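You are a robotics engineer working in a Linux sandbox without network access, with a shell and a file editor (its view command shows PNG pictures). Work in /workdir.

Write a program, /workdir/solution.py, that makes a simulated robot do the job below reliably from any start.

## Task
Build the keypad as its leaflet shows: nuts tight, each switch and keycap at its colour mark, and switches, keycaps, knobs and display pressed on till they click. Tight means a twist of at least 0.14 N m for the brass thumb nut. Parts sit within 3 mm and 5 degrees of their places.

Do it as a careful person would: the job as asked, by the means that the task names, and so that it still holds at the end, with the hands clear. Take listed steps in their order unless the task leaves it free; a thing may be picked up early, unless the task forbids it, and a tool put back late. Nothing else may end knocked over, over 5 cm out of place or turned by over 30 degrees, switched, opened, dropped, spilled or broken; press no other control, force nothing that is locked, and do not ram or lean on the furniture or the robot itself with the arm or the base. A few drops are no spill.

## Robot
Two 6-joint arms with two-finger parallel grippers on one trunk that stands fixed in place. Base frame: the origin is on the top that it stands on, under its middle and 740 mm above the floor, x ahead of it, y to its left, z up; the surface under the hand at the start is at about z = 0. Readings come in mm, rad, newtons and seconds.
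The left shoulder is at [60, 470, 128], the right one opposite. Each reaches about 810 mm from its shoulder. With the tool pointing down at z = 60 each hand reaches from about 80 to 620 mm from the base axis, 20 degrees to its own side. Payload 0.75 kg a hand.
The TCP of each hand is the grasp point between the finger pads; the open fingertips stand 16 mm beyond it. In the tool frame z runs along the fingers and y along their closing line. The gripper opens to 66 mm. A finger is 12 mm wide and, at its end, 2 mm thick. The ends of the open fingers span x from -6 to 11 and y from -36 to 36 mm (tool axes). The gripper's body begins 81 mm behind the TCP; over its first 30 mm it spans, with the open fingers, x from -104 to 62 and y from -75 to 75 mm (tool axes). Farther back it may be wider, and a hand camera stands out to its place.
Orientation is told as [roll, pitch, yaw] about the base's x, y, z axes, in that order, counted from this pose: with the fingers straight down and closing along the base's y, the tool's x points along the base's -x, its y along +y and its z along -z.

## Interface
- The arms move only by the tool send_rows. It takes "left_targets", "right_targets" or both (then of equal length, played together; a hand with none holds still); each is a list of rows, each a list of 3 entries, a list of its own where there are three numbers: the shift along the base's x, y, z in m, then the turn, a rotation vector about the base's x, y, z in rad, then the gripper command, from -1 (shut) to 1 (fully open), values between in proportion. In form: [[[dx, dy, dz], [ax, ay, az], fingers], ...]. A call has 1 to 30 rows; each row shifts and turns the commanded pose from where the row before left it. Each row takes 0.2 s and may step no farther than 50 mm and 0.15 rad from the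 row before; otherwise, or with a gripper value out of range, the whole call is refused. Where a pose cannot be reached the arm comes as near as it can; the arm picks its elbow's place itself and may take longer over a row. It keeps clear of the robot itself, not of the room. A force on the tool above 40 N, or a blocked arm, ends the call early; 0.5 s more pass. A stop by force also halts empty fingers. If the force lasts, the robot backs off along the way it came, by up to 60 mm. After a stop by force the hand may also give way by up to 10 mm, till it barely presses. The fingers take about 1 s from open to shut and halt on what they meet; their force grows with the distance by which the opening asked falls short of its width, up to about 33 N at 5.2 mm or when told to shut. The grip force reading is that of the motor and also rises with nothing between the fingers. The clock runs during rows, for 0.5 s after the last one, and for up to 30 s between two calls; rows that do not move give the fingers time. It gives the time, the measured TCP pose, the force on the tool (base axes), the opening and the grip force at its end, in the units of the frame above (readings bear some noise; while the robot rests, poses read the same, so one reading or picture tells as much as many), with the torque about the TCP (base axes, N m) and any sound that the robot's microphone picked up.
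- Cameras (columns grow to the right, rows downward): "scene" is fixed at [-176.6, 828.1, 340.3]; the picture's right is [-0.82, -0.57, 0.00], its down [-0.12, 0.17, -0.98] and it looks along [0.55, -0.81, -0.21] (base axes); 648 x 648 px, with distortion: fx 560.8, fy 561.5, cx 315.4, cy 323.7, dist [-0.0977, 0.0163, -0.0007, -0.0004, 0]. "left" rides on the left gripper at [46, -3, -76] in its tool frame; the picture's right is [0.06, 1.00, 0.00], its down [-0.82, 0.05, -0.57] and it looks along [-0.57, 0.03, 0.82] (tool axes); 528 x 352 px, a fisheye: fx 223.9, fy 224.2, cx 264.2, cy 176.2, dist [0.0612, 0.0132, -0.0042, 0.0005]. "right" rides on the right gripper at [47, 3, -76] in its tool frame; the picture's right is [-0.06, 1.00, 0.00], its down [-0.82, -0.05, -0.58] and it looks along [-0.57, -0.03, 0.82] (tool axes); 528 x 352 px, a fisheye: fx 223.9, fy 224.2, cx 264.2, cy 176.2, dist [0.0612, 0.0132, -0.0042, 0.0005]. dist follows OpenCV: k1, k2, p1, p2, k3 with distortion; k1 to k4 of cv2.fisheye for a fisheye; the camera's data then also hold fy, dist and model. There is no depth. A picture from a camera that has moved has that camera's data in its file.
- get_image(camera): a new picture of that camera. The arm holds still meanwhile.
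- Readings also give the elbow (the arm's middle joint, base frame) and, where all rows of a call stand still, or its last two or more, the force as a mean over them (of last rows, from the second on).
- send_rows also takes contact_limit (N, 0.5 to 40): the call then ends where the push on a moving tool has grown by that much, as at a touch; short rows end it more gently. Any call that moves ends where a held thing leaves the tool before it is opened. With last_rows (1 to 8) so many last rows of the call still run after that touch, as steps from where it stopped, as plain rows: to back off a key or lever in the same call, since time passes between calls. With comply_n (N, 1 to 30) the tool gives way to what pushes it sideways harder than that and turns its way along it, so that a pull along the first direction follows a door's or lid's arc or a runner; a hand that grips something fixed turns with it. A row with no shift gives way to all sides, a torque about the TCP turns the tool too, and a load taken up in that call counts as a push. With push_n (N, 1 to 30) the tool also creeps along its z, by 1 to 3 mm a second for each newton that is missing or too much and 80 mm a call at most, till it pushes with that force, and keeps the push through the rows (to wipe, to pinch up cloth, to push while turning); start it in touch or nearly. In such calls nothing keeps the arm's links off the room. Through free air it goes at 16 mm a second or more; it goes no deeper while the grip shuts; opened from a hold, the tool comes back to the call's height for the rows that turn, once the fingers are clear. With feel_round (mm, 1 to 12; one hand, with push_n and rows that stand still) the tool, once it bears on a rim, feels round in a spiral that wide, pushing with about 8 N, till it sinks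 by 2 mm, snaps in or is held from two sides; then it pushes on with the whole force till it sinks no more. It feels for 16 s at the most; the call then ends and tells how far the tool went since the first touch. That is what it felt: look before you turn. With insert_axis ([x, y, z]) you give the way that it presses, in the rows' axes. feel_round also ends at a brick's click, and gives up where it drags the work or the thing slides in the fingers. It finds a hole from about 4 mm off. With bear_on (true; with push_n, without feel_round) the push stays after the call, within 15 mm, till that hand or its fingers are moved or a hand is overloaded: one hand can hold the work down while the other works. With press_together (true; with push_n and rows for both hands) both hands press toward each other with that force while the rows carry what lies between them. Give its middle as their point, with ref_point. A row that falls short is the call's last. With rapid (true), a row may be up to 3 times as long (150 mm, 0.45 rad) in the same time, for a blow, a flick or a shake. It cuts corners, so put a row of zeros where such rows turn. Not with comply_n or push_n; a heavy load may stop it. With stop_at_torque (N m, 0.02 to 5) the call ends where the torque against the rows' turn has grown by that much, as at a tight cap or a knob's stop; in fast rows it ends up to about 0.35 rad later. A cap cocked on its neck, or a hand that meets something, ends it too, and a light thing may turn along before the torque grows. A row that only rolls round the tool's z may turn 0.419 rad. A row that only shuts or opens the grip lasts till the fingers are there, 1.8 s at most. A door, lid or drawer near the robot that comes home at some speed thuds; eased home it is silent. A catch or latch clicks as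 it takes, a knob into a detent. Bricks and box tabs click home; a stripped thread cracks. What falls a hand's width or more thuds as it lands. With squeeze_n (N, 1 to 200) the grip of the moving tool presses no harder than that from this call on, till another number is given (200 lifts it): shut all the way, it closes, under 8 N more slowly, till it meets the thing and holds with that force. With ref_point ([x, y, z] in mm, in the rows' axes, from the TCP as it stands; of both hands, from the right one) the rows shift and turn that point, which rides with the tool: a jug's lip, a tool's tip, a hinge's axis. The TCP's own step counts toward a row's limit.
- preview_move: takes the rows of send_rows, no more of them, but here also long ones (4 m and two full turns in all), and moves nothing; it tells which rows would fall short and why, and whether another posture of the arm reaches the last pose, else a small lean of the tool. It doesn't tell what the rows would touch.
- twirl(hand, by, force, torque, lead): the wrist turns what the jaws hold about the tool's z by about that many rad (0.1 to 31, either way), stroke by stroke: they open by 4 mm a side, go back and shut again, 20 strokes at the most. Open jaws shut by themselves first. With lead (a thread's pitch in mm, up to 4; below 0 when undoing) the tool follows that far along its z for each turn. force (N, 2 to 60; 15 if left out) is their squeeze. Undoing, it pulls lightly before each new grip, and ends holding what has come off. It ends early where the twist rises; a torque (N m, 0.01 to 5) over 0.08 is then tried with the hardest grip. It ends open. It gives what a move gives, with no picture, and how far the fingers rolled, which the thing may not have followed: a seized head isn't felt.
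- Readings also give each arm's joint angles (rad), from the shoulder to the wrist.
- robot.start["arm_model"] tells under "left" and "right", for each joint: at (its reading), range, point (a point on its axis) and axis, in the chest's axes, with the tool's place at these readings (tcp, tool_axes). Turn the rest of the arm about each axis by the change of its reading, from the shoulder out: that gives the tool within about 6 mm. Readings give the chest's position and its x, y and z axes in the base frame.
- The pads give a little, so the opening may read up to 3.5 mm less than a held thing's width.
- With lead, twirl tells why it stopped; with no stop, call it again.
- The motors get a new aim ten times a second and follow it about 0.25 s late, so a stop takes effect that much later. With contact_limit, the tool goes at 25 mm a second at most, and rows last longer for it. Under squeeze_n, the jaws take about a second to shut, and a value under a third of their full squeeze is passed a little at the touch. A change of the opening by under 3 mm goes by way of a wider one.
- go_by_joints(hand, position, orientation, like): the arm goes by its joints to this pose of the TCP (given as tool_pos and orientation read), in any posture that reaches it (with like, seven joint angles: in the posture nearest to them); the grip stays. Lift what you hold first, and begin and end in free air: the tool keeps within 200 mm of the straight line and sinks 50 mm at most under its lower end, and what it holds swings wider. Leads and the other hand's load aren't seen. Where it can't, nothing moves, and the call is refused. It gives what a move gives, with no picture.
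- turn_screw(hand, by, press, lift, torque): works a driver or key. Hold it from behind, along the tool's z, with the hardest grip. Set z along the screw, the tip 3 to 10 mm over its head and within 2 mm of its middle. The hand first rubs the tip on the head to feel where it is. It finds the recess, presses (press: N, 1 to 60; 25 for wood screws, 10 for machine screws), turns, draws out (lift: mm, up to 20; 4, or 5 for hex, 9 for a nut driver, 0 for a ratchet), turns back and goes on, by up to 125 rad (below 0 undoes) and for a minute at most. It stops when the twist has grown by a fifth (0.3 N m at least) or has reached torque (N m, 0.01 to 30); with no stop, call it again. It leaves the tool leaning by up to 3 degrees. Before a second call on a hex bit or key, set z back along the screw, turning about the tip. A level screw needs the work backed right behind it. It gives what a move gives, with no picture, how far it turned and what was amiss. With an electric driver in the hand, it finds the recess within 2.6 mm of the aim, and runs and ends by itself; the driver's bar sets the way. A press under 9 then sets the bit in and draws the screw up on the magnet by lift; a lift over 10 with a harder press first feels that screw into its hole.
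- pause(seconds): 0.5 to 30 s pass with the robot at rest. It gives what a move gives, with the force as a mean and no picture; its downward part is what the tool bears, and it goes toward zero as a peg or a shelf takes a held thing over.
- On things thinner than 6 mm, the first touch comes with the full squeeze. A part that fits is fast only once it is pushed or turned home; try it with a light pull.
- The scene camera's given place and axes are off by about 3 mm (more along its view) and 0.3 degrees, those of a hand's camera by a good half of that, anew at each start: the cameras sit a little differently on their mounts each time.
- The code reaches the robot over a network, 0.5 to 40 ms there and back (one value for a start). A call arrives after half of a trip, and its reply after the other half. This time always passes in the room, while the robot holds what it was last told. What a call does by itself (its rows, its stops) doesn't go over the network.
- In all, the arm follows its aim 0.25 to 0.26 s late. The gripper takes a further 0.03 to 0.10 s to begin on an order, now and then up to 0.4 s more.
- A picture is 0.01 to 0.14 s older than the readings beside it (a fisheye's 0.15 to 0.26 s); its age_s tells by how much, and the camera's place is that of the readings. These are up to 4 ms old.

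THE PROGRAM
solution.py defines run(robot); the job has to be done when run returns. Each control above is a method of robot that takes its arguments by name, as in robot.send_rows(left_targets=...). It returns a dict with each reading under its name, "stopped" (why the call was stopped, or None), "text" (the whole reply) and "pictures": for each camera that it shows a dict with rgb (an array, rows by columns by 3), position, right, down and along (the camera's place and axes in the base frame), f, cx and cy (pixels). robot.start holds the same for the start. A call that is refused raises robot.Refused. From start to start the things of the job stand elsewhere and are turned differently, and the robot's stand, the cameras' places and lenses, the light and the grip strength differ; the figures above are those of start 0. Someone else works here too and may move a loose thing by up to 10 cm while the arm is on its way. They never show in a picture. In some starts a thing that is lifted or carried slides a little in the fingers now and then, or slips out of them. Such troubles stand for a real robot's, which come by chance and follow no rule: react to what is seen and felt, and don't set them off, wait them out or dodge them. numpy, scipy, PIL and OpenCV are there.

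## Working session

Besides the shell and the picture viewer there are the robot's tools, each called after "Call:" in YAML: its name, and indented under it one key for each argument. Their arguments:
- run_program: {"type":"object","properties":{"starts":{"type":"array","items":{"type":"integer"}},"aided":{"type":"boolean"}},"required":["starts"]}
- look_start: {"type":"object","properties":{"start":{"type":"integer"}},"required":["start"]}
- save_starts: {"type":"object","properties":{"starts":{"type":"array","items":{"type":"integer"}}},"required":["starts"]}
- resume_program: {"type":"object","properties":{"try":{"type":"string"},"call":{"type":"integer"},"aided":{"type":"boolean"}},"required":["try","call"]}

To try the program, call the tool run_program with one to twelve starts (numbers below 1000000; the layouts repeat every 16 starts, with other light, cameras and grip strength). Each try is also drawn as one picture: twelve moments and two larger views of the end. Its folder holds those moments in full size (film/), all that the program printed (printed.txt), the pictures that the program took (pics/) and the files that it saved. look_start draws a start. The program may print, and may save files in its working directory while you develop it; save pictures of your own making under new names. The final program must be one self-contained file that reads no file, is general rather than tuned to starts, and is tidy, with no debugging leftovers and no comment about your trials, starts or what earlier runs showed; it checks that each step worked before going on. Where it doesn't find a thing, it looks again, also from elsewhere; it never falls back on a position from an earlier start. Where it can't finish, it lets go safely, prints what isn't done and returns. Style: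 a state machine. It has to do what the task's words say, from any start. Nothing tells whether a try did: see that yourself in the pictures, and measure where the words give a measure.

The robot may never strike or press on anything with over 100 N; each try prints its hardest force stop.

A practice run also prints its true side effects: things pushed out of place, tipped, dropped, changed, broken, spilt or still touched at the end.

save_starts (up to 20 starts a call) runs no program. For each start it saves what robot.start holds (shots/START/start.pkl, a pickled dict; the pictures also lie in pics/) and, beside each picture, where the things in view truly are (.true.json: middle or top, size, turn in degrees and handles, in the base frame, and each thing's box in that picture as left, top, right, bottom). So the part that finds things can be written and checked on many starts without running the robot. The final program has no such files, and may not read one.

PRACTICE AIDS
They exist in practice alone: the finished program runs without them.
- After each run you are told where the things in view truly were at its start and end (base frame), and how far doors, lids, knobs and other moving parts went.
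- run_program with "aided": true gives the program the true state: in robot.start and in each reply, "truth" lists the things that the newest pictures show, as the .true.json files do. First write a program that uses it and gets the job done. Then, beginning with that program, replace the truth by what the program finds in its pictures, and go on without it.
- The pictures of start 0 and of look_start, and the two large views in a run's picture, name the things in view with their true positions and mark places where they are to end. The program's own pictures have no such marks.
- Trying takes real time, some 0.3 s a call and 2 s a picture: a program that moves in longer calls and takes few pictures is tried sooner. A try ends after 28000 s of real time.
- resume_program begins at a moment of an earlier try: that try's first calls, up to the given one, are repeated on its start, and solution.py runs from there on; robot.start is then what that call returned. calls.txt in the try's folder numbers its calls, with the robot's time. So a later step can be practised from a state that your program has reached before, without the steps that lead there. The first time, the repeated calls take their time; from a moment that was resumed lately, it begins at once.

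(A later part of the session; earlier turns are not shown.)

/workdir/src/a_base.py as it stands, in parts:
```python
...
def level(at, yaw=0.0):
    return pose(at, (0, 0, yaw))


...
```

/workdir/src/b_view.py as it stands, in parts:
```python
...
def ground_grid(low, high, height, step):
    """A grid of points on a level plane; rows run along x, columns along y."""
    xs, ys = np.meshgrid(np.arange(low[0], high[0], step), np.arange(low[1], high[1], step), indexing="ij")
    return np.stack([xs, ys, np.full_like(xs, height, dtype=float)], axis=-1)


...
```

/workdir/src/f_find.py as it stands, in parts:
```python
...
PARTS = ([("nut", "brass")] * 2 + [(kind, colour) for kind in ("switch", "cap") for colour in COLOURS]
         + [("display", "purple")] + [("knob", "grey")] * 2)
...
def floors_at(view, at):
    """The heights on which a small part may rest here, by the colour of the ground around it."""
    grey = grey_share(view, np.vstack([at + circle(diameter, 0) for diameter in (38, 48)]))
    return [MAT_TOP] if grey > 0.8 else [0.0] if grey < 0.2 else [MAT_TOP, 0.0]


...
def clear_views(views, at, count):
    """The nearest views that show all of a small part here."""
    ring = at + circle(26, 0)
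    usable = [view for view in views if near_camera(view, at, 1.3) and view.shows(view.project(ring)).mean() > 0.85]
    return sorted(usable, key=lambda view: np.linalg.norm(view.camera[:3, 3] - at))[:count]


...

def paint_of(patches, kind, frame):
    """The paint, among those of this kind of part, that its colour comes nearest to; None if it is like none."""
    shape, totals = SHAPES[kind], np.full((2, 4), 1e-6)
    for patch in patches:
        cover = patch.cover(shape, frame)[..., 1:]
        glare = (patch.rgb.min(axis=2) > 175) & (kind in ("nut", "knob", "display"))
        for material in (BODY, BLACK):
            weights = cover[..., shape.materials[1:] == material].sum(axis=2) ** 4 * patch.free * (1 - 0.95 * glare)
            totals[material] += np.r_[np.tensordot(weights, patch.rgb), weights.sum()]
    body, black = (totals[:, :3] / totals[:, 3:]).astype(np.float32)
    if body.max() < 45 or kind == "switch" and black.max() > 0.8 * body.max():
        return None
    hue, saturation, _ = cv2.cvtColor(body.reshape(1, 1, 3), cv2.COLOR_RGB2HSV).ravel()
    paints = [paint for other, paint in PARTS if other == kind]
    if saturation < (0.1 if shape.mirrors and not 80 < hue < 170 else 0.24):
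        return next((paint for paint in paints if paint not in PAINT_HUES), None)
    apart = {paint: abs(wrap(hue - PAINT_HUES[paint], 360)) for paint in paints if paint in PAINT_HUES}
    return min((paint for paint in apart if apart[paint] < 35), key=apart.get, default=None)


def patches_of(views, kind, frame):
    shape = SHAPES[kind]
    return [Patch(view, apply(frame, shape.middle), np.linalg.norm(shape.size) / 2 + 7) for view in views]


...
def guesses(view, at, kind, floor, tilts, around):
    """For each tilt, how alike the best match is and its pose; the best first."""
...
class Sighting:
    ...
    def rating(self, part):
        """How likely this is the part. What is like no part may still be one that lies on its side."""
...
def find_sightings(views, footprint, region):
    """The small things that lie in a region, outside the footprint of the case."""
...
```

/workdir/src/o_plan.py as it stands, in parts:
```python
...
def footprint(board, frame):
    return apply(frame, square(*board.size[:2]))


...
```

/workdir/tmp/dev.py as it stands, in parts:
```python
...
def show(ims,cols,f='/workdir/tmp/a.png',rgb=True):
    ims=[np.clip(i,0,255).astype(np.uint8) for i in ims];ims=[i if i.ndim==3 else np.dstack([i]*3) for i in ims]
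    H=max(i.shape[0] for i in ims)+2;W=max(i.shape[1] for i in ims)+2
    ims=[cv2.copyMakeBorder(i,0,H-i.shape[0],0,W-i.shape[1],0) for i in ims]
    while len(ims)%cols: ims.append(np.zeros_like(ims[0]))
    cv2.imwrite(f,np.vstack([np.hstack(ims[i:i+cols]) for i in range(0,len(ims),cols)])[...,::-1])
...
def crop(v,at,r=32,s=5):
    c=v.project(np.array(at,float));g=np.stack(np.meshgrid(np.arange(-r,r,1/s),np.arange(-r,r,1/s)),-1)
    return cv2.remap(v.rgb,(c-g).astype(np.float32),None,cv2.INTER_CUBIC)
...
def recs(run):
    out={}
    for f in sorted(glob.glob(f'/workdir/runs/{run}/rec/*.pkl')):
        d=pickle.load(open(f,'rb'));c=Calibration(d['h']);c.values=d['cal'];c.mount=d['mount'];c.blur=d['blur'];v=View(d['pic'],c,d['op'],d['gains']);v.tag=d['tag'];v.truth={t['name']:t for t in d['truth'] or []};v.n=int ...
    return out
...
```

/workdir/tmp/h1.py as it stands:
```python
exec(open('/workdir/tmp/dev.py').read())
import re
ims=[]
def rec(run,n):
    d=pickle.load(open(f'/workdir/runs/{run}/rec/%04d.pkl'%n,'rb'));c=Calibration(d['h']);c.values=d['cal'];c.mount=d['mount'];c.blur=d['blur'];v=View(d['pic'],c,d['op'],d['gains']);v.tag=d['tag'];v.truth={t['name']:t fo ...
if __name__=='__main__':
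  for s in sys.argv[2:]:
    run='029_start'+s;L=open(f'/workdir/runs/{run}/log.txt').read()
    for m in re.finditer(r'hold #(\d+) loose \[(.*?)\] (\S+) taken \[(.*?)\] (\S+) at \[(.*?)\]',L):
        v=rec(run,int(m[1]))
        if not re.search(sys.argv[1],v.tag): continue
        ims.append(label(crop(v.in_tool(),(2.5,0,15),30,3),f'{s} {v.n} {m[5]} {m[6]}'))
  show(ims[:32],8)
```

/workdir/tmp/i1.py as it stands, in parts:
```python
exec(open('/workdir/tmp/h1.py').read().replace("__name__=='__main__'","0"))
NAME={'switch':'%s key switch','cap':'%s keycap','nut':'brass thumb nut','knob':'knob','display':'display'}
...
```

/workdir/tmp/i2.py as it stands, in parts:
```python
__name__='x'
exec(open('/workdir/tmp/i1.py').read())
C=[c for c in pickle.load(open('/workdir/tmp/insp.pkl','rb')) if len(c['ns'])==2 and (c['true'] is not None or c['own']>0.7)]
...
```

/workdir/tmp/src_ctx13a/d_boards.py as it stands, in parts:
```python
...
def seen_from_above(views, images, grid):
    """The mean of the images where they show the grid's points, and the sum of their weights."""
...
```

```bash
cd /workdir; python3 - <<'EOF'
exec(open('/workdir/tmp/h1.py').read().replace("__name__=='__main__'","0"))
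run='031_start65'
ns=sorted(int(os.path.basename(f)[:4]) for f in glob.glob(f'/workdir/runs/{run}/rec/*.pkl'))
V=[rec(run,n) for n in ns if 129<n<162]
print([v.n for v in V])
for n in ns:
    if n>100 and n<170:
        v=rec(run,n)
        if 'green key switch' in v.truth: print(n,v.truth['green key switch']['centre'],end='; ')
S=find_sightings(V,footprint(CASE,level((347,-48,10),np.radians(-7))),np.array([(10,-580),(515,110)]))
print()
for s in S: print(s.at.round(),'%.2f'%s.clearness,{p[0][:3]+p[1][:3]:round(float(f[0]),2) for p,f in s.fits.items()},'%.2f'%s.rating(('switch','green')))
at=np.array([150,-255,7.])
cv=clear_views(V,at,4);print([v.n for v in cv])
G=ground_grid((10,-500),(330,-130),10,0.6)
im=seen_from_above(V,[v.rgb for v in V],G)[0]
show([im[::-1,::-1]]+[crop(v,at,40,3) for v in cv],3)
EOF
```

```text
[131, 133, 135, 137, 139, 141, 143, 145, 147, 149, 151, 153, 155, 157, 159, 161]
106 [99.0, -360.0, 7.0]; 111 [99.0, -360.0, 7.0]; 113 [99.0, -360.0, 7.0]; 124 [146.0, -259.0, 7.0]; 126 [146.0, -259.0, 7.0]; 129 [146.0, -259.0, 7.0]; 131 [146.0, -259.0, 7.0]; 133 [146.0, -259.0, 7.0]; 135 [146.0, -259.0, 7.0]; 137 [146.0, -259.0, 7.0]; 139 [146.0, -259.0, 7.0]; 141 [146.0, -259.0, 7.0]; 143 [146.0, -259.0, 7.0]; 145 [146.0, -259.0, 7.0]; 147 [146.0, -259.0, 7.0]; 149 [146.0, -259.0, 7.0]; 151 [146.0, -259.0, 7.0]; 153 [146.0, -259.0, 7.0]; 155 [146.0, -259.0, 7.0]; 157 [146.0, -259.0, 7.0]; 159 [146.0, -259.0, 7.0]; 161 [146.0, -259.0, 7.0]; 165 [146.0, -259.0, 7.0]; 167 [146.0, -259.0, 7.0]; 169 [146.0, -259.0, 7.0]; 
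[ 363. -478.    5.] 1.07 {'capwhi': 1.24, 'nutbra': 0.83} -0.60
[ 331. -117.   13.] 0.93 {'capgre': 1.16} -0.24
[ 209. -191.   16.] 0.95 {'swiyel': 1.16, 'capyel': 0.99, 'nutbra': 0.91} -0.43
[ 314. -304.   13.] 1.36 {'capyel': 1.14, 'nutbra': 0.67} -0.41
[ 312. -255.   13.] 1.12 {'capblu': 1.13} -0.39
[ 432. -194.   14.] 1.00 {'swiyel': 0.89, 'capyel': 1.01, 'nutbra': 1.13} -0.38
[ 314. -353.   13.] 0.89 {'capbro': 1.12, 'nutbra': 0.83} -0.36
[ 101. -296.    8.] 1.17 {'swiblu': 1.11, 'capblu': 1.08} -0.35
[ 326. -217.   13.] 1.32 {'capred': 1.11} -0.34
[ 390. -236.   14.] 1.17 {'swiyel': 0.84, 'capyel': 1.0, 'nutbra': 1.1} -0.33
[ 281. -318.   16.] 1.06 {'swired': 1.09, 'capred': 0.88} -0.30
[ 430. -298.   12.] 0.37 {'dispur': 1.07} -0.33
[ 238. -157.   16.] 0.70 {'swibro': 1.05, 'capbro': 0.92, 'nutbra': 0.79} -0.22
[ 219. -269.   16.] 0.47 {'nutbra': 0.55, 'swiwhi': 1.04, 'capwhi': 0.79, 'knogre': 0.68} -0.25
[ 147. -252.    5.] 0.69 {'capwhi': 1.03, 'swiyel': 1.0, 'capyel': 1.03, 'nutbra': 0.84} -0.18
[ 356. -289.   15.] 0.65 {'capwhi': 0.78, 'knogre': 0.97} -0.06
[ 373. -327.   15.] 0.43 {'capwhi': 0.78, 'knogre': 0.86} 0.10
[ 200. -426.   12.] 0.22 {'capwhi': 0.74, 'knogre': 0.63} 0.27
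[466.  -2.  12.] 0.27 {'capwhi': 0.69, 'knogre': 0.54} 0.28
[ 466. -411.   12.] 0.10 {'capwhi': 0.62, 'knogre': 0.64} 0.23
[ 480. -415.   12.] 0.29 {'knogre': 0.59, 'capwhi': 0.61} 0.29
[200. -31.  12.] 0.10 {'capwhi': 0.57, 'knogre': 0.59} 0.23
[   4. -366.   12.] 0.10 {'capyel': 0.53, 'nutbra': 0.48} 0.23
[ 118. -367.   12.] 0.10 {'capwhi': 0.52} 0.23
[ 356. -442.   12.] 0.10 {'capyel': 0.51, 'nutbra': 0.47} 0.23
[498.  40.  12.] 0.20 {'capyel': 0.41} 0.26
[  54. -356.   12.] 0.20 {} 0.26
[ 90. -40.  12.] 0.11 {} 0.23
[134.   0.  12.] 0.10 {} 0.23
[235.  12.  12.] 0.64 {} 0.38
[153, 159, 149]
```

View /workdir/tmp/a.png

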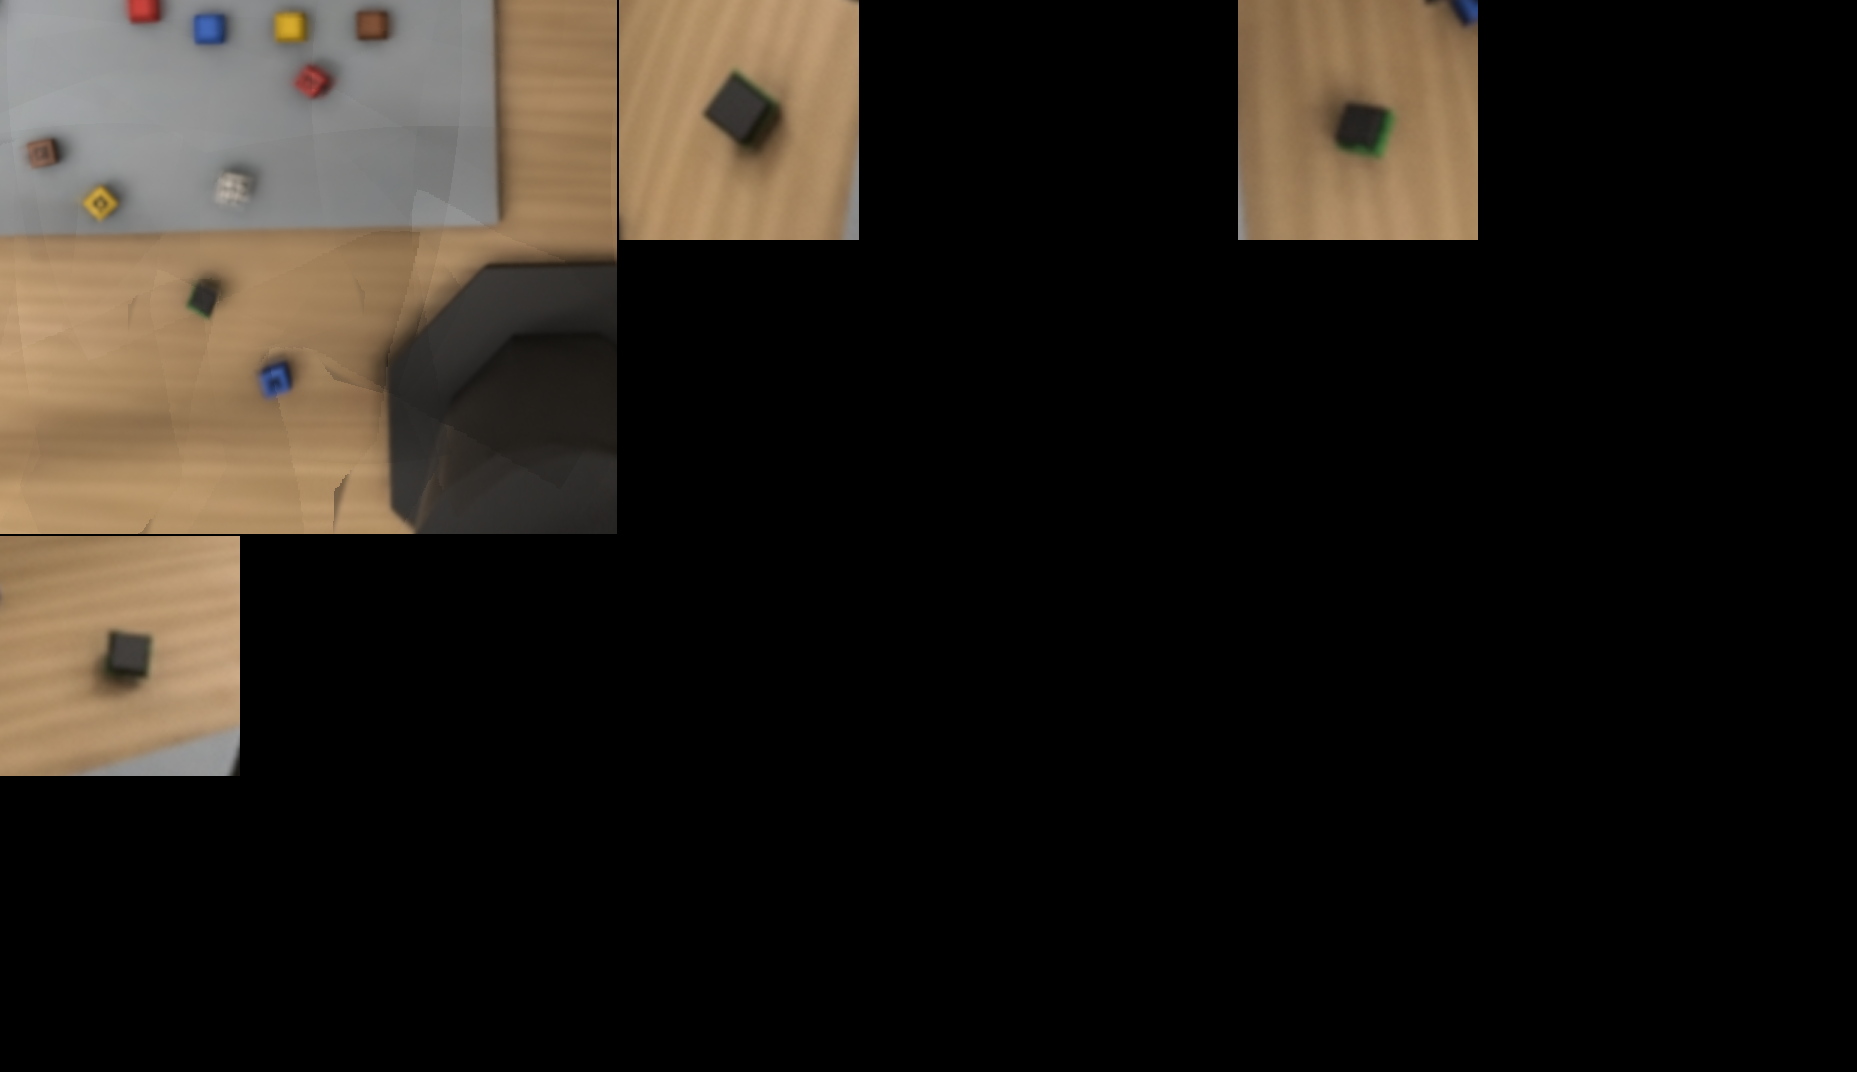

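```bash
cd /workdir; cat > tmp/j1.py <<'EOF'
__name__='x'
exec(open('/workdir/tmp/i1.py').read())
src=open('/workdir/src/f_find.py').read();a=src.index('def paint_of');b=src.index('def patches_of')
exec(src[a:b].replace("    if body.max() < 45","    paint_of.body=body\n    if body.max() < 45"))
from collections import defaultdict
R=defaultdict(list)
runs=sorted(glob.glob('/workdir/runs/029_start*')+glob.glob('/workdir/runs/031_start*'))[int(sys.argv[1])::2]
for r in runs:
    run=r.split('/')[-1];ns=sorted(int(os.path.basename(f)[:4]) for f in glob.glob(r+'/rec/*.pkl'))[12:28]
    if len(ns)<16: continue
    V=[rec(run,n) for n in ns];T={}
    for v in V: T.update(v.truth)
    for part in set(PARTS):
        t=T.get(NAME[part[0]].replace('%s',part[1]))
        if not t: continue
        at=np.array(t['centre'],float)+(3,6,0)
        for v in clear_views(V,at,3):
            sc,fr=guesses(v,at,part[0],np.mean(floors_at(v,at)),(0,),14)[0]
            p=paint_of(patches_of([v],part[0],fr),part[0],fr)
            if p==part[1] and sc>.75: R[part].append(paint_of.body.max()/max(PAINTS[p][0]))
for p in sorted(R): print(p,len(R[p]),np.percentile(R[p],[0,5,50]).round(2))
if sys.argv[1]=='0':
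    for n in (153,159,149):
        v=rec('031_start65',n);at=np.array([147,-252,5.])
        for k in ('cap','switch','nut'):
            sc,fr=guesses(v,at,k,0,(0,),14)[0];print(k,round(sc,2),paint_of(patches_of([v],k,fr),k,fr),paint_of.body.round())
EOF
(python3 tmp/j1.py 0 > tmp/o0.txt & python3 tmp/j1.py 1 > tmp/o1.txt; wait); cat tmp/o0.txt tmp/o1.txt
```

```text
('cap', 'blue') 32 [0.69 0.82 0.95]
('cap', 'brown') 32 [0.68 0.71 0.9 ]
('cap', 'green') 3 [0.98 0.99 1.04]
('cap', 'red') 34 [0.61 0.71 0.91]
('cap', 'white') 25 [0.84 0.92 1.07]
('nut', 'brass') 34 [0.65 0.8  1.  ]
('switch', 'blue') 24 [0.67 0.7  0.84]
('switch', 'brown') 14 [0.69 0.71 1.01]
('switch', 'green') 28 [0.68 0.7  0.91]
('switch', 'red') 27 [0.68 0.72 0.87]
('switch', 'white') 27 [0.82 0.84 1.05]
('switch', 'yellow') 21 [0.85 0.86 1.05]
cap 0.9 white [55. 51. 42.]
switch 0.92 None [55. 51. 44.]
nut 0.73 brass [66. 59. 46.]
cap 1.03 yellow [47. 48. 36.]
switch 0.99 yellow [49. 49. 35.]
nut 0.83 brass [58. 59. 41.]
cap 1.02 white [64. 59. 50.]
switch 1.01 None [60. 56. 47.]
nut 0.87 brass [73. 64. 51.]
('cap', 'blue') 30 [0.82 0.85 1.04]
('cap', 'brown') 27 [0.62 0.64 0.92]
('cap', 'red') 30 [0.74 0.78 0.96]
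('cap', 'white') 18 [0.77 0.83 1.06]
('nut', 'brass') 26 [0.79 0.84 1.02]
('switch', 'blue') 17 [0.58 0.71 0.92]
('switch', 'brown') 14 [0.79 0.81 1.  ]
('switch', 'green') 22 [0.63 0.74 0.89]
('switch', 'red') 25 [0.72 0.79 0.94]
('switch', 'white') 23 [0.77 0.85 0.99]
('switch', 'yellow') 18 [0.64 0.68 0.97]
```

```bash
cd /workdir; ls; wc -l src/*; cat src/f_find.py
```

```text
pics
runs
shots
solution.py
src
start0
tmp
   167 src/a_base.py
   165 src/b_view.py
    92 src/c_align.py
   228 src/d_boards.py
   209 src/e_small.py
   271 src/f_find.py
   318 src/m_arm.py
    82 src/n_survey.py
   174 src/o_plan.py
   826 src/p_job.py
  2532 total


# ---------------------------------------------------------------- finding the small parts

# Each part is (kind, paint), in the leaflet's order.
PARTS = ([("nut", "brass")] * 2 + [(kind, colour) for kind in ("switch", "cap") for colour in COLOURS]
         + [("display", "purple")] + [("knob", "grey")] * 2)
PAINT_HUES = {"red": 3, "brown": 20, "brass": 40, "yellow": 43, "green": 127, "blue": 220, "purple": 263}
FAINT_EDGE = 2.5
# How alike a part has to be to count as shown on the keypad.
SHOWN = {"nut": 0.55, "switch": 0.6, "cap": 0.6, "display": 0.6, "knob": 0.5}


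def find_mat(views):
    """The corners of the grey mat, as far as it lies on the right arm's side."""
    grid = ground_grid((120, -500), (510, 150), MAT_TOP, 2.0)
    rgb = seen_from_above(views, [view.rgb for view in views], grid)[0]
    grey = (rgb[..., 0] - rgb[..., 2] < 0.15 * rgb.max(axis=2)) & (rgb.max(axis=2) > 90)
    grey = cv2.morphologyEx(grey.astype(np.uint8), cv2.MORPH_OPEN, np.ones((9, 9), np.uint8))
    _, labels, stats, _ = cv2.connectedComponentsWithStats(grey)
    grey = labels == 1 + np.argmax(stats[1:, cv2.CC_STAT_AREA])
    xs, ys = grid[:, 0, 0], grid[0, :, 1]
    columns, rows = grey.sum(axis=0) > 80, grey.sum(axis=1) > 150
    near, far = xs[grey.argmax(axis=0)], xs[::-1][grey[::-1].argmax(axis=0)]
    slope, *_ = theilslopes(near[columns], ys[columns])
    near, far = (np.median((edge - slope * ys)[columns]) for edge in (near, far))
    end = np.median((ys[grey.argmax(axis=1)] + slope * xs)[rows])
    return apply(level((0, 0, 0), -slope), [(near, end, 0), (far, end, 0), (far, 400, 0), (near, 400, 0)])


def inside(corners, point):
    """How far a point lies inside a polygon; below 0 outside."""
    return cv2.pointPolygonTest(np.array(corners[:, :2], np.float32), (float(point[0]), float(point[1])), True)


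def grey_share(view, points):
    """How many of these points show the grey of the mat rather than the table."""
    pixels = view.project(points)
    colours = sample(view.rgb, pixels)[view.shows(pixels)]
    return np.mean(np.r_[colours[:, 0] - colours[:, 2] < 0.15 * colours.max(axis=1), 0.5])


def floors_at(view, at):
    """The heights on which a small part may rest here, by the colour of the ground around it."""
    grey = grey_share(view, np.vstack([at + circle(diameter, 0) for diameter in (38, 48)]))
    return [MAT_TOP] if grey > 0.8 else [0.0] if grey < 0.2 else [MAT_TOP, 0.0]


def strangeness(view):
    """How much each pixel differs from the ground around it."""
    total = cv2.blur(np.dstack([view.rgb, np.ones_like(view.free)]) * view.free[..., None], (41, 41))
    filled = np.where(view.free[..., None] > 0, view.rgb, total[..., :3] / (total[..., 3:] + 1e-6))
    width = int(55 * view.focal[0] / view.camera[2, 3]) | 1
    ground = cv2.medianBlur(np.clip(filled * 0.8, 0, 255).astype(np.uint8), min(width, 151)) / np.float32(0.8)
    return misfit(view.rgb - shaded(ground, view.rgb)).astype(np.float32)


def blobs(views, region):
    """The places where something small and round stands out from the ground, and how clearly."""
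    cell, width = 1.5, 8 / 1.5
    grid = ground_grid(region[0], region[1], 12, cell)
    image = cv2.GaussianBlur(seen_from_above(views, [strangeness(view) for view in views], grid)[0], (0, 0), width)
    xx, yy, xy = (cv2.Sobel(image, cv2.CV_32F, *order) / 4 for order in ((2, 0), (0, 2), (1, 1)))
    roundness = (-(xx + yy) / 2 - np.hypot((xx - yy) / 2, xy)) * width ** 2
    peaks = (roundness == cv2.dilate(roundness, np.ones((21, 21), np.uint8))) & (roundness > 0.1)
    return list(zip(grid[peaks], roundness[peaks]))


def clear_views(views, at, count):
    """The nearest views that show all of a small part here."""
    ring = at + circle(26, 0)
    usable = [view for view in views if near_camera(view, at, 1.3) and view.shows(view.project(ring)).mean() > 0.85]
    return sorted(usable, key=lambda view: np.linalg.norm(view.camera[:3, 3] - at))[:count]


def edge_field(rgb):
    """For each pixel the direction of its edge, as a doubled angle; 1 long where the edge is clear."""
    image = cv2.GaussianBlur(rgb.astype(np.float32) @ CONTRAST.T, (0, 0), 0.6)
    across, down = cv2.Sobel(image, -1, 1, 0) / 8, cv2.Sobel(image, -1, 0, 1) / 8
    field = np.dstack([np.sum(across ** 2 - down ** 2, axis=2), np.sum(2 * across * down, axis=2)])
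    return field / (np.sum(across ** 2 + down ** 2, axis=2, keepdims=True) + np.float32(FAINT_EDGE ** 2))


class Matcher:
    """Compares the edges of a drawn part with those of a picture, up to some mm around a point."""

    def __init__(self, view, at, shape, around):
        radius = np.linalg.norm(shape.size) / 2
        self.view, self.at, self.shape = view, at, shape
        self.small, large = Patch(view, at, radius), Patch(view, at, radius + around)
        self.field = edge_field(large.rgb) * cv2.erode(large.free, np.ones((5, 5), np.uint8))[..., None]
        self.power = np.sum(self.field ** 2, axis=2)

    def match(self, frame):
        """How alike the edges are at best, from 0 to 1, and the pose shifted sideways to that place."""
        drawn = self.small.paint(self.shape, frame, self.shape.inks, np.float32((100, 100, 160)))
        template = edge_field(drawn)
        covered = cv2.dilate((drawn[..., 2] < 130).astype(np.float32), np.ones((3, 3), np.uint8))
        power = cv2.matchTemplate(self.power, covered, cv2.TM_CCORR) + np.sum(template ** 2)
        scores = 2 * cv2.matchTemplate(self.field, template, cv2.TM_CCORR) / power
        _, score, _, pixel = cv2.minMaxLoc(scores)
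        pixel = self.view.project(self.at) + pixel - (len(scores) - 1) / 2
        return score, pose(self.view.on_plane(self.view.rays(pixel), self.at[2]) - self.at) @ frame


def paint_of(patches, kind, frame):
    """The paint, among those of this kind of part, that its colour comes nearest to; None if it is like none."""
    shape, totals = SHAPES[kind], np.full((2, 4), 1e-6)
    for patch in patches:
        cover = patch.cover(shape, frame)[..., 1:]
        glare = (patch.rgb.min(axis=2) > 175) & (kind in ("nut", "knob", "display"))
        for material in (BODY, BLACK):
            weights = cover[..., shape.materials[1:] == material].sum(axis=2) ** 4 * patch.free * (1 - 0.95 * glare)
            totals[material] += np.r_[np.tensordot(weights, patch.rgb), weights.sum()]
    body, black = (totals[:, :3] / totals[:, 3:]).astype(np.float32)
    if body.max() < 45 or kind == "switch" and black.max() > 0.8 * body.max():
        return None
    hue, saturation, _ = cv2.cvtColor(body.reshape(1, 1, 3), cv2.COLOR_RGB2HSV).ravel()
    paints = [paint for other, paint in PARTS if other == kind]
    if saturation < (0.1 if shape.mirrors and not 80 < hue < 170 else 0.24):
        return next((paint for paint in paints if paint not in PAINT_HUES), None)
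    apart = {paint: abs(wrap(hue - PAINT_HUES[paint], 360)) for paint in paints if paint in PAINT_HUES}
    return min((paint for paint in apart if apart[paint] < 35), key=apart.get, default=None)


def patches_of(views, kind, frame):
    shape = SHAPES[kind]
    return [Patch(view, apply(frame, shape.middle), np.linalg.norm(shape.size) / 2 + 7) for view in views]


def likeness(views, kind, frame):
    """How well a part in this pose matches the edges in the pictures."""
    shape = SHAPES[kind]
    return float(np.mean([Matcher(view, apply(frame, shape.middle), shape, 0).match(frame)[0] for view in views]))


def guesses(view, at, kind, floor, tilts, around):
    """For each tilt, how alike the best match is and its pose; the best first."""
    shape, found = SHAPES[kind], []
    for tilt in np.radians(tilts):
        period = 2 * np.pi if tilt % np.pi else shape.period
        frames = [shape.resting(at, floor, yaw, tilt) for yaw in np.arange(0, period - 0.01, np.pi / 12).tolist() or [0]]
        middle = view.on_plane(view.rays(view.project(at)), apply(frames[0], shape.middle)[2])
        matcher = Matcher(view, middle, shape, around)
        found.append(max((matcher.match(pose(np.r_[(middle - at)[:2], 0]) @ frame) for frame in frames), key=first))
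    return sorted(found, key=first, reverse=True)


def standing_parts(view, at, floor, around):
    """For each part that may stand here, a keycap also on its head: how alike it is, and its pose."""
    fits = {}
    for kind, shape in SHAPES.items():
        score, frame = guesses(view, at, kind, floor, (0, 180) if kind == "cap" else (0,), around + 6 * (kind == "display"))[0]
        patches = patches_of([view], kind, frame)
        paint = score > 0.4 and paint_of(patches, kind, frame)
        if paint:
            frame = fit_shape(patches, (kind, paint), frame, (2, 2, 0, 0, 0, 0.15 * bool(shape.period)), (1, 0))
            fits[kind, paint] = max(score, likeness([view], kind, frame)) + 0.1 * (paint in ("grey", "white")), frame
    return fits


def lying_parts(views, at, floor, kind):
    """The same for one kind of part in any way that it can lie or lean, from two pictures."""
    shape, fits = SHAPES[kind], {}

    def fitted(frame, margins):
        patches = patches_of(views, kind, frame)
        paint = paint_of(patches, kind, frame)
        if paint:
            spreads = (4, 4, 4, 0.25, 0.25, 0.25 * bool(shape.period or tilt_of(frame)))
            frame = fit_shape(patches, (kind, paint), frame, spreads, margins)
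            faint = paint in (("grey", "white") if tilt_of(frame) < 1 else ("brass",))
            paint, fit = paint_of(patches, kind, frame), (likeness(views, kind, frame) + 0.1 * faint, frame)
        if paint:
            fits[kind, paint] = max(fit, fits.get((kind, paint), fit), key=first)

    for view, other in (views, views[::-1]):
        for _, frame in guesses(view, at, kind, floor, shape.rests, 18)[:3]:
            sight = unit(apply(frame, shape.middle) - view.camera[:3, 3])
            along_sight = [pose(sight * depth) @ frame for depth in np.arange(-12, 6.1, 1.5)]
            fitted(max(along_sight, key=lambda entry: likeness([other], kind, entry)), (2, 2, 1, 1, 0, 0))
    for _, frame in list(fits.values()):
        fitted(frame, (1, 1, 0, 0))
    return fits


def knob_places(views, region):
    """The places that look like a knob, which hardly stands out from the mat but by its edges."""
    found = []
    for at in ground_grid(region[0], region[1], 15, 30.0).reshape(-1, 3):
        for view in clear_views(views, at, 1):
            score, frame = guesses(view, at, "knob", MAT_TOP, (0,), 18)[0]
            found += [(apply(frame, (0, 0, 4)), score)] if score > 0.45 else []
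    return sorted(found, key=lambda entry: -entry[1])


class Sighting:
    """Something small that stands out from the ground, with the parts that it is like."""

    def __init__(self, at, clearness, fits, disturbed=False, floor=None):
        self.at, self.clearness = at, clearness
        self.disturbed = disturbed      # whether it may have fallen or been knocked
        self.floor = floor              # about how high it rests, if it lies on the keypad
        self.ruled_out, self.views = set(), []
        self.tried = []                 # the tool poses with which the hand has reached for it
        self.take(fits)

    def take(self, fits):
        """Takes over these fits, each a likeness and a pose by its part, and the place of a convincing one."""
        self.fits = fits
        score, part = self.best()
        if score > 0.75:
            self.at = apply(fits[part][1], SHAPES[part[0]].middle)

    def best(self):
        return max(((score, part) for part, (score, _) in self.fits.items()), default=(0, None))

    def inspect(self, look, part):
        """Fits the parts to a close picture, and to a second one unless the first plainly shows one that stands upright."""
        self.views = [look([])]
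        floors = [self.floor] if self.floor else floors_at(self.views[0], self.at)
        self.take(standing_parts(self.views[0], self.at, np.mean(floors), 14))
        score, seen = self.best()
        plain = score > (0.86 if seen == part else 0.97) and tilt_of(self.fits[seen][1]) < 1
        if not plain or self.disturbed or self.floor or len(floors) > 1:
            self.views.append(look(self.views))
            kinds = {kind for kind, paint in PARTS if paint == part[1] or self.fits.get((kind, paint), (0,))[0] > 0.7}
            self.take({found: fit for kind in kinds for found, fit in lying_parts(self.views, self.at, np.mean(floors), kind).items()})

    def rating(self, part):
        """How likely this is the part. What is like no part may still be one that lies on its side."""
        own = self.fits.get(part, (0,))[0]
        rival = max([score for other, (score, _) in self.fits.items() if other != part], default=0)
        same_paint = any(paint == part[1] for _, paint in self.fits)
        odd = 0.3 * min(self.clearness, 0.6) + 0.2 * same_paint + 0.2
        return max(own, odd) - 2 * max(rival - max(own, 0.75), 0) + 0.4 * (self.disturbed and own > 0)


def find_sightings(views, footprint, region):
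    """The small things that lie in a region, outside the footprint of the case."""
    places, sightings = blobs(views, region), []
    for at, _ in knob_places(views, region):
        places += [(at, 0.1)] if all(np.linalg.norm((at - other)[:2]) > 10 for other, _ in places) else []
    for at, clearness in places:
        if beside_feet(at) > 12 and inside(footprint, at) < -6 and clear_views(views, at, 1):
            options = [standing_parts(view, at, np.mean(floors_at(view, at)), 8) for view in clear_views(views, at, 2)]
            fits = {part: fit for option in options for part, fit in option.items()
                    if fit[0] >= max(other.get(part, fit)[0] for other in options)}
            sightings.append(Sighting(at, clearness, fits))
    return distinct(sightings)


def find_strays(views, case, part, mounted):
    """Sightings of a part that may have fallen onto the keypad; mounted are the places of parts that look like it."""
    kind, floor, sightings = part[0], case[2, 3] + 14, []
    for at in apply(case, ground_grid((-110, -22), (111, 23), 20, 22.0).reshape(-1, 3)):
        for view in clear_views(views, at, 1):
            score, frame = guesses(view, at, kind, floor, SHAPES[kind].rests, 12)[0]
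            middle = apply(frame, SHAPES[kind].middle)
            if (score > SHOWN[kind] and paint_of(patches_of([view], kind, frame), kind, frame) == part[1]
                    and all(np.linalg.norm((middle - place)[:2]) > 10 for place in mounted)):
                sightings.append(Sighting(middle, 0.3, {part: (score, frame)}, score > 0.78, floor))
    return distinct(sightings)[:2]


def distinct(sightings):
    """One sighting for each place, the most convincing first."""
    kept = []
    for sighting in sorted(sightings, key=lambda entry: -entry.best()[0]):
        kept += [sighting] if all(np.linalg.norm((sighting.at - other.at)[:2]) > 14 for other in kept) else []
    return kept
```

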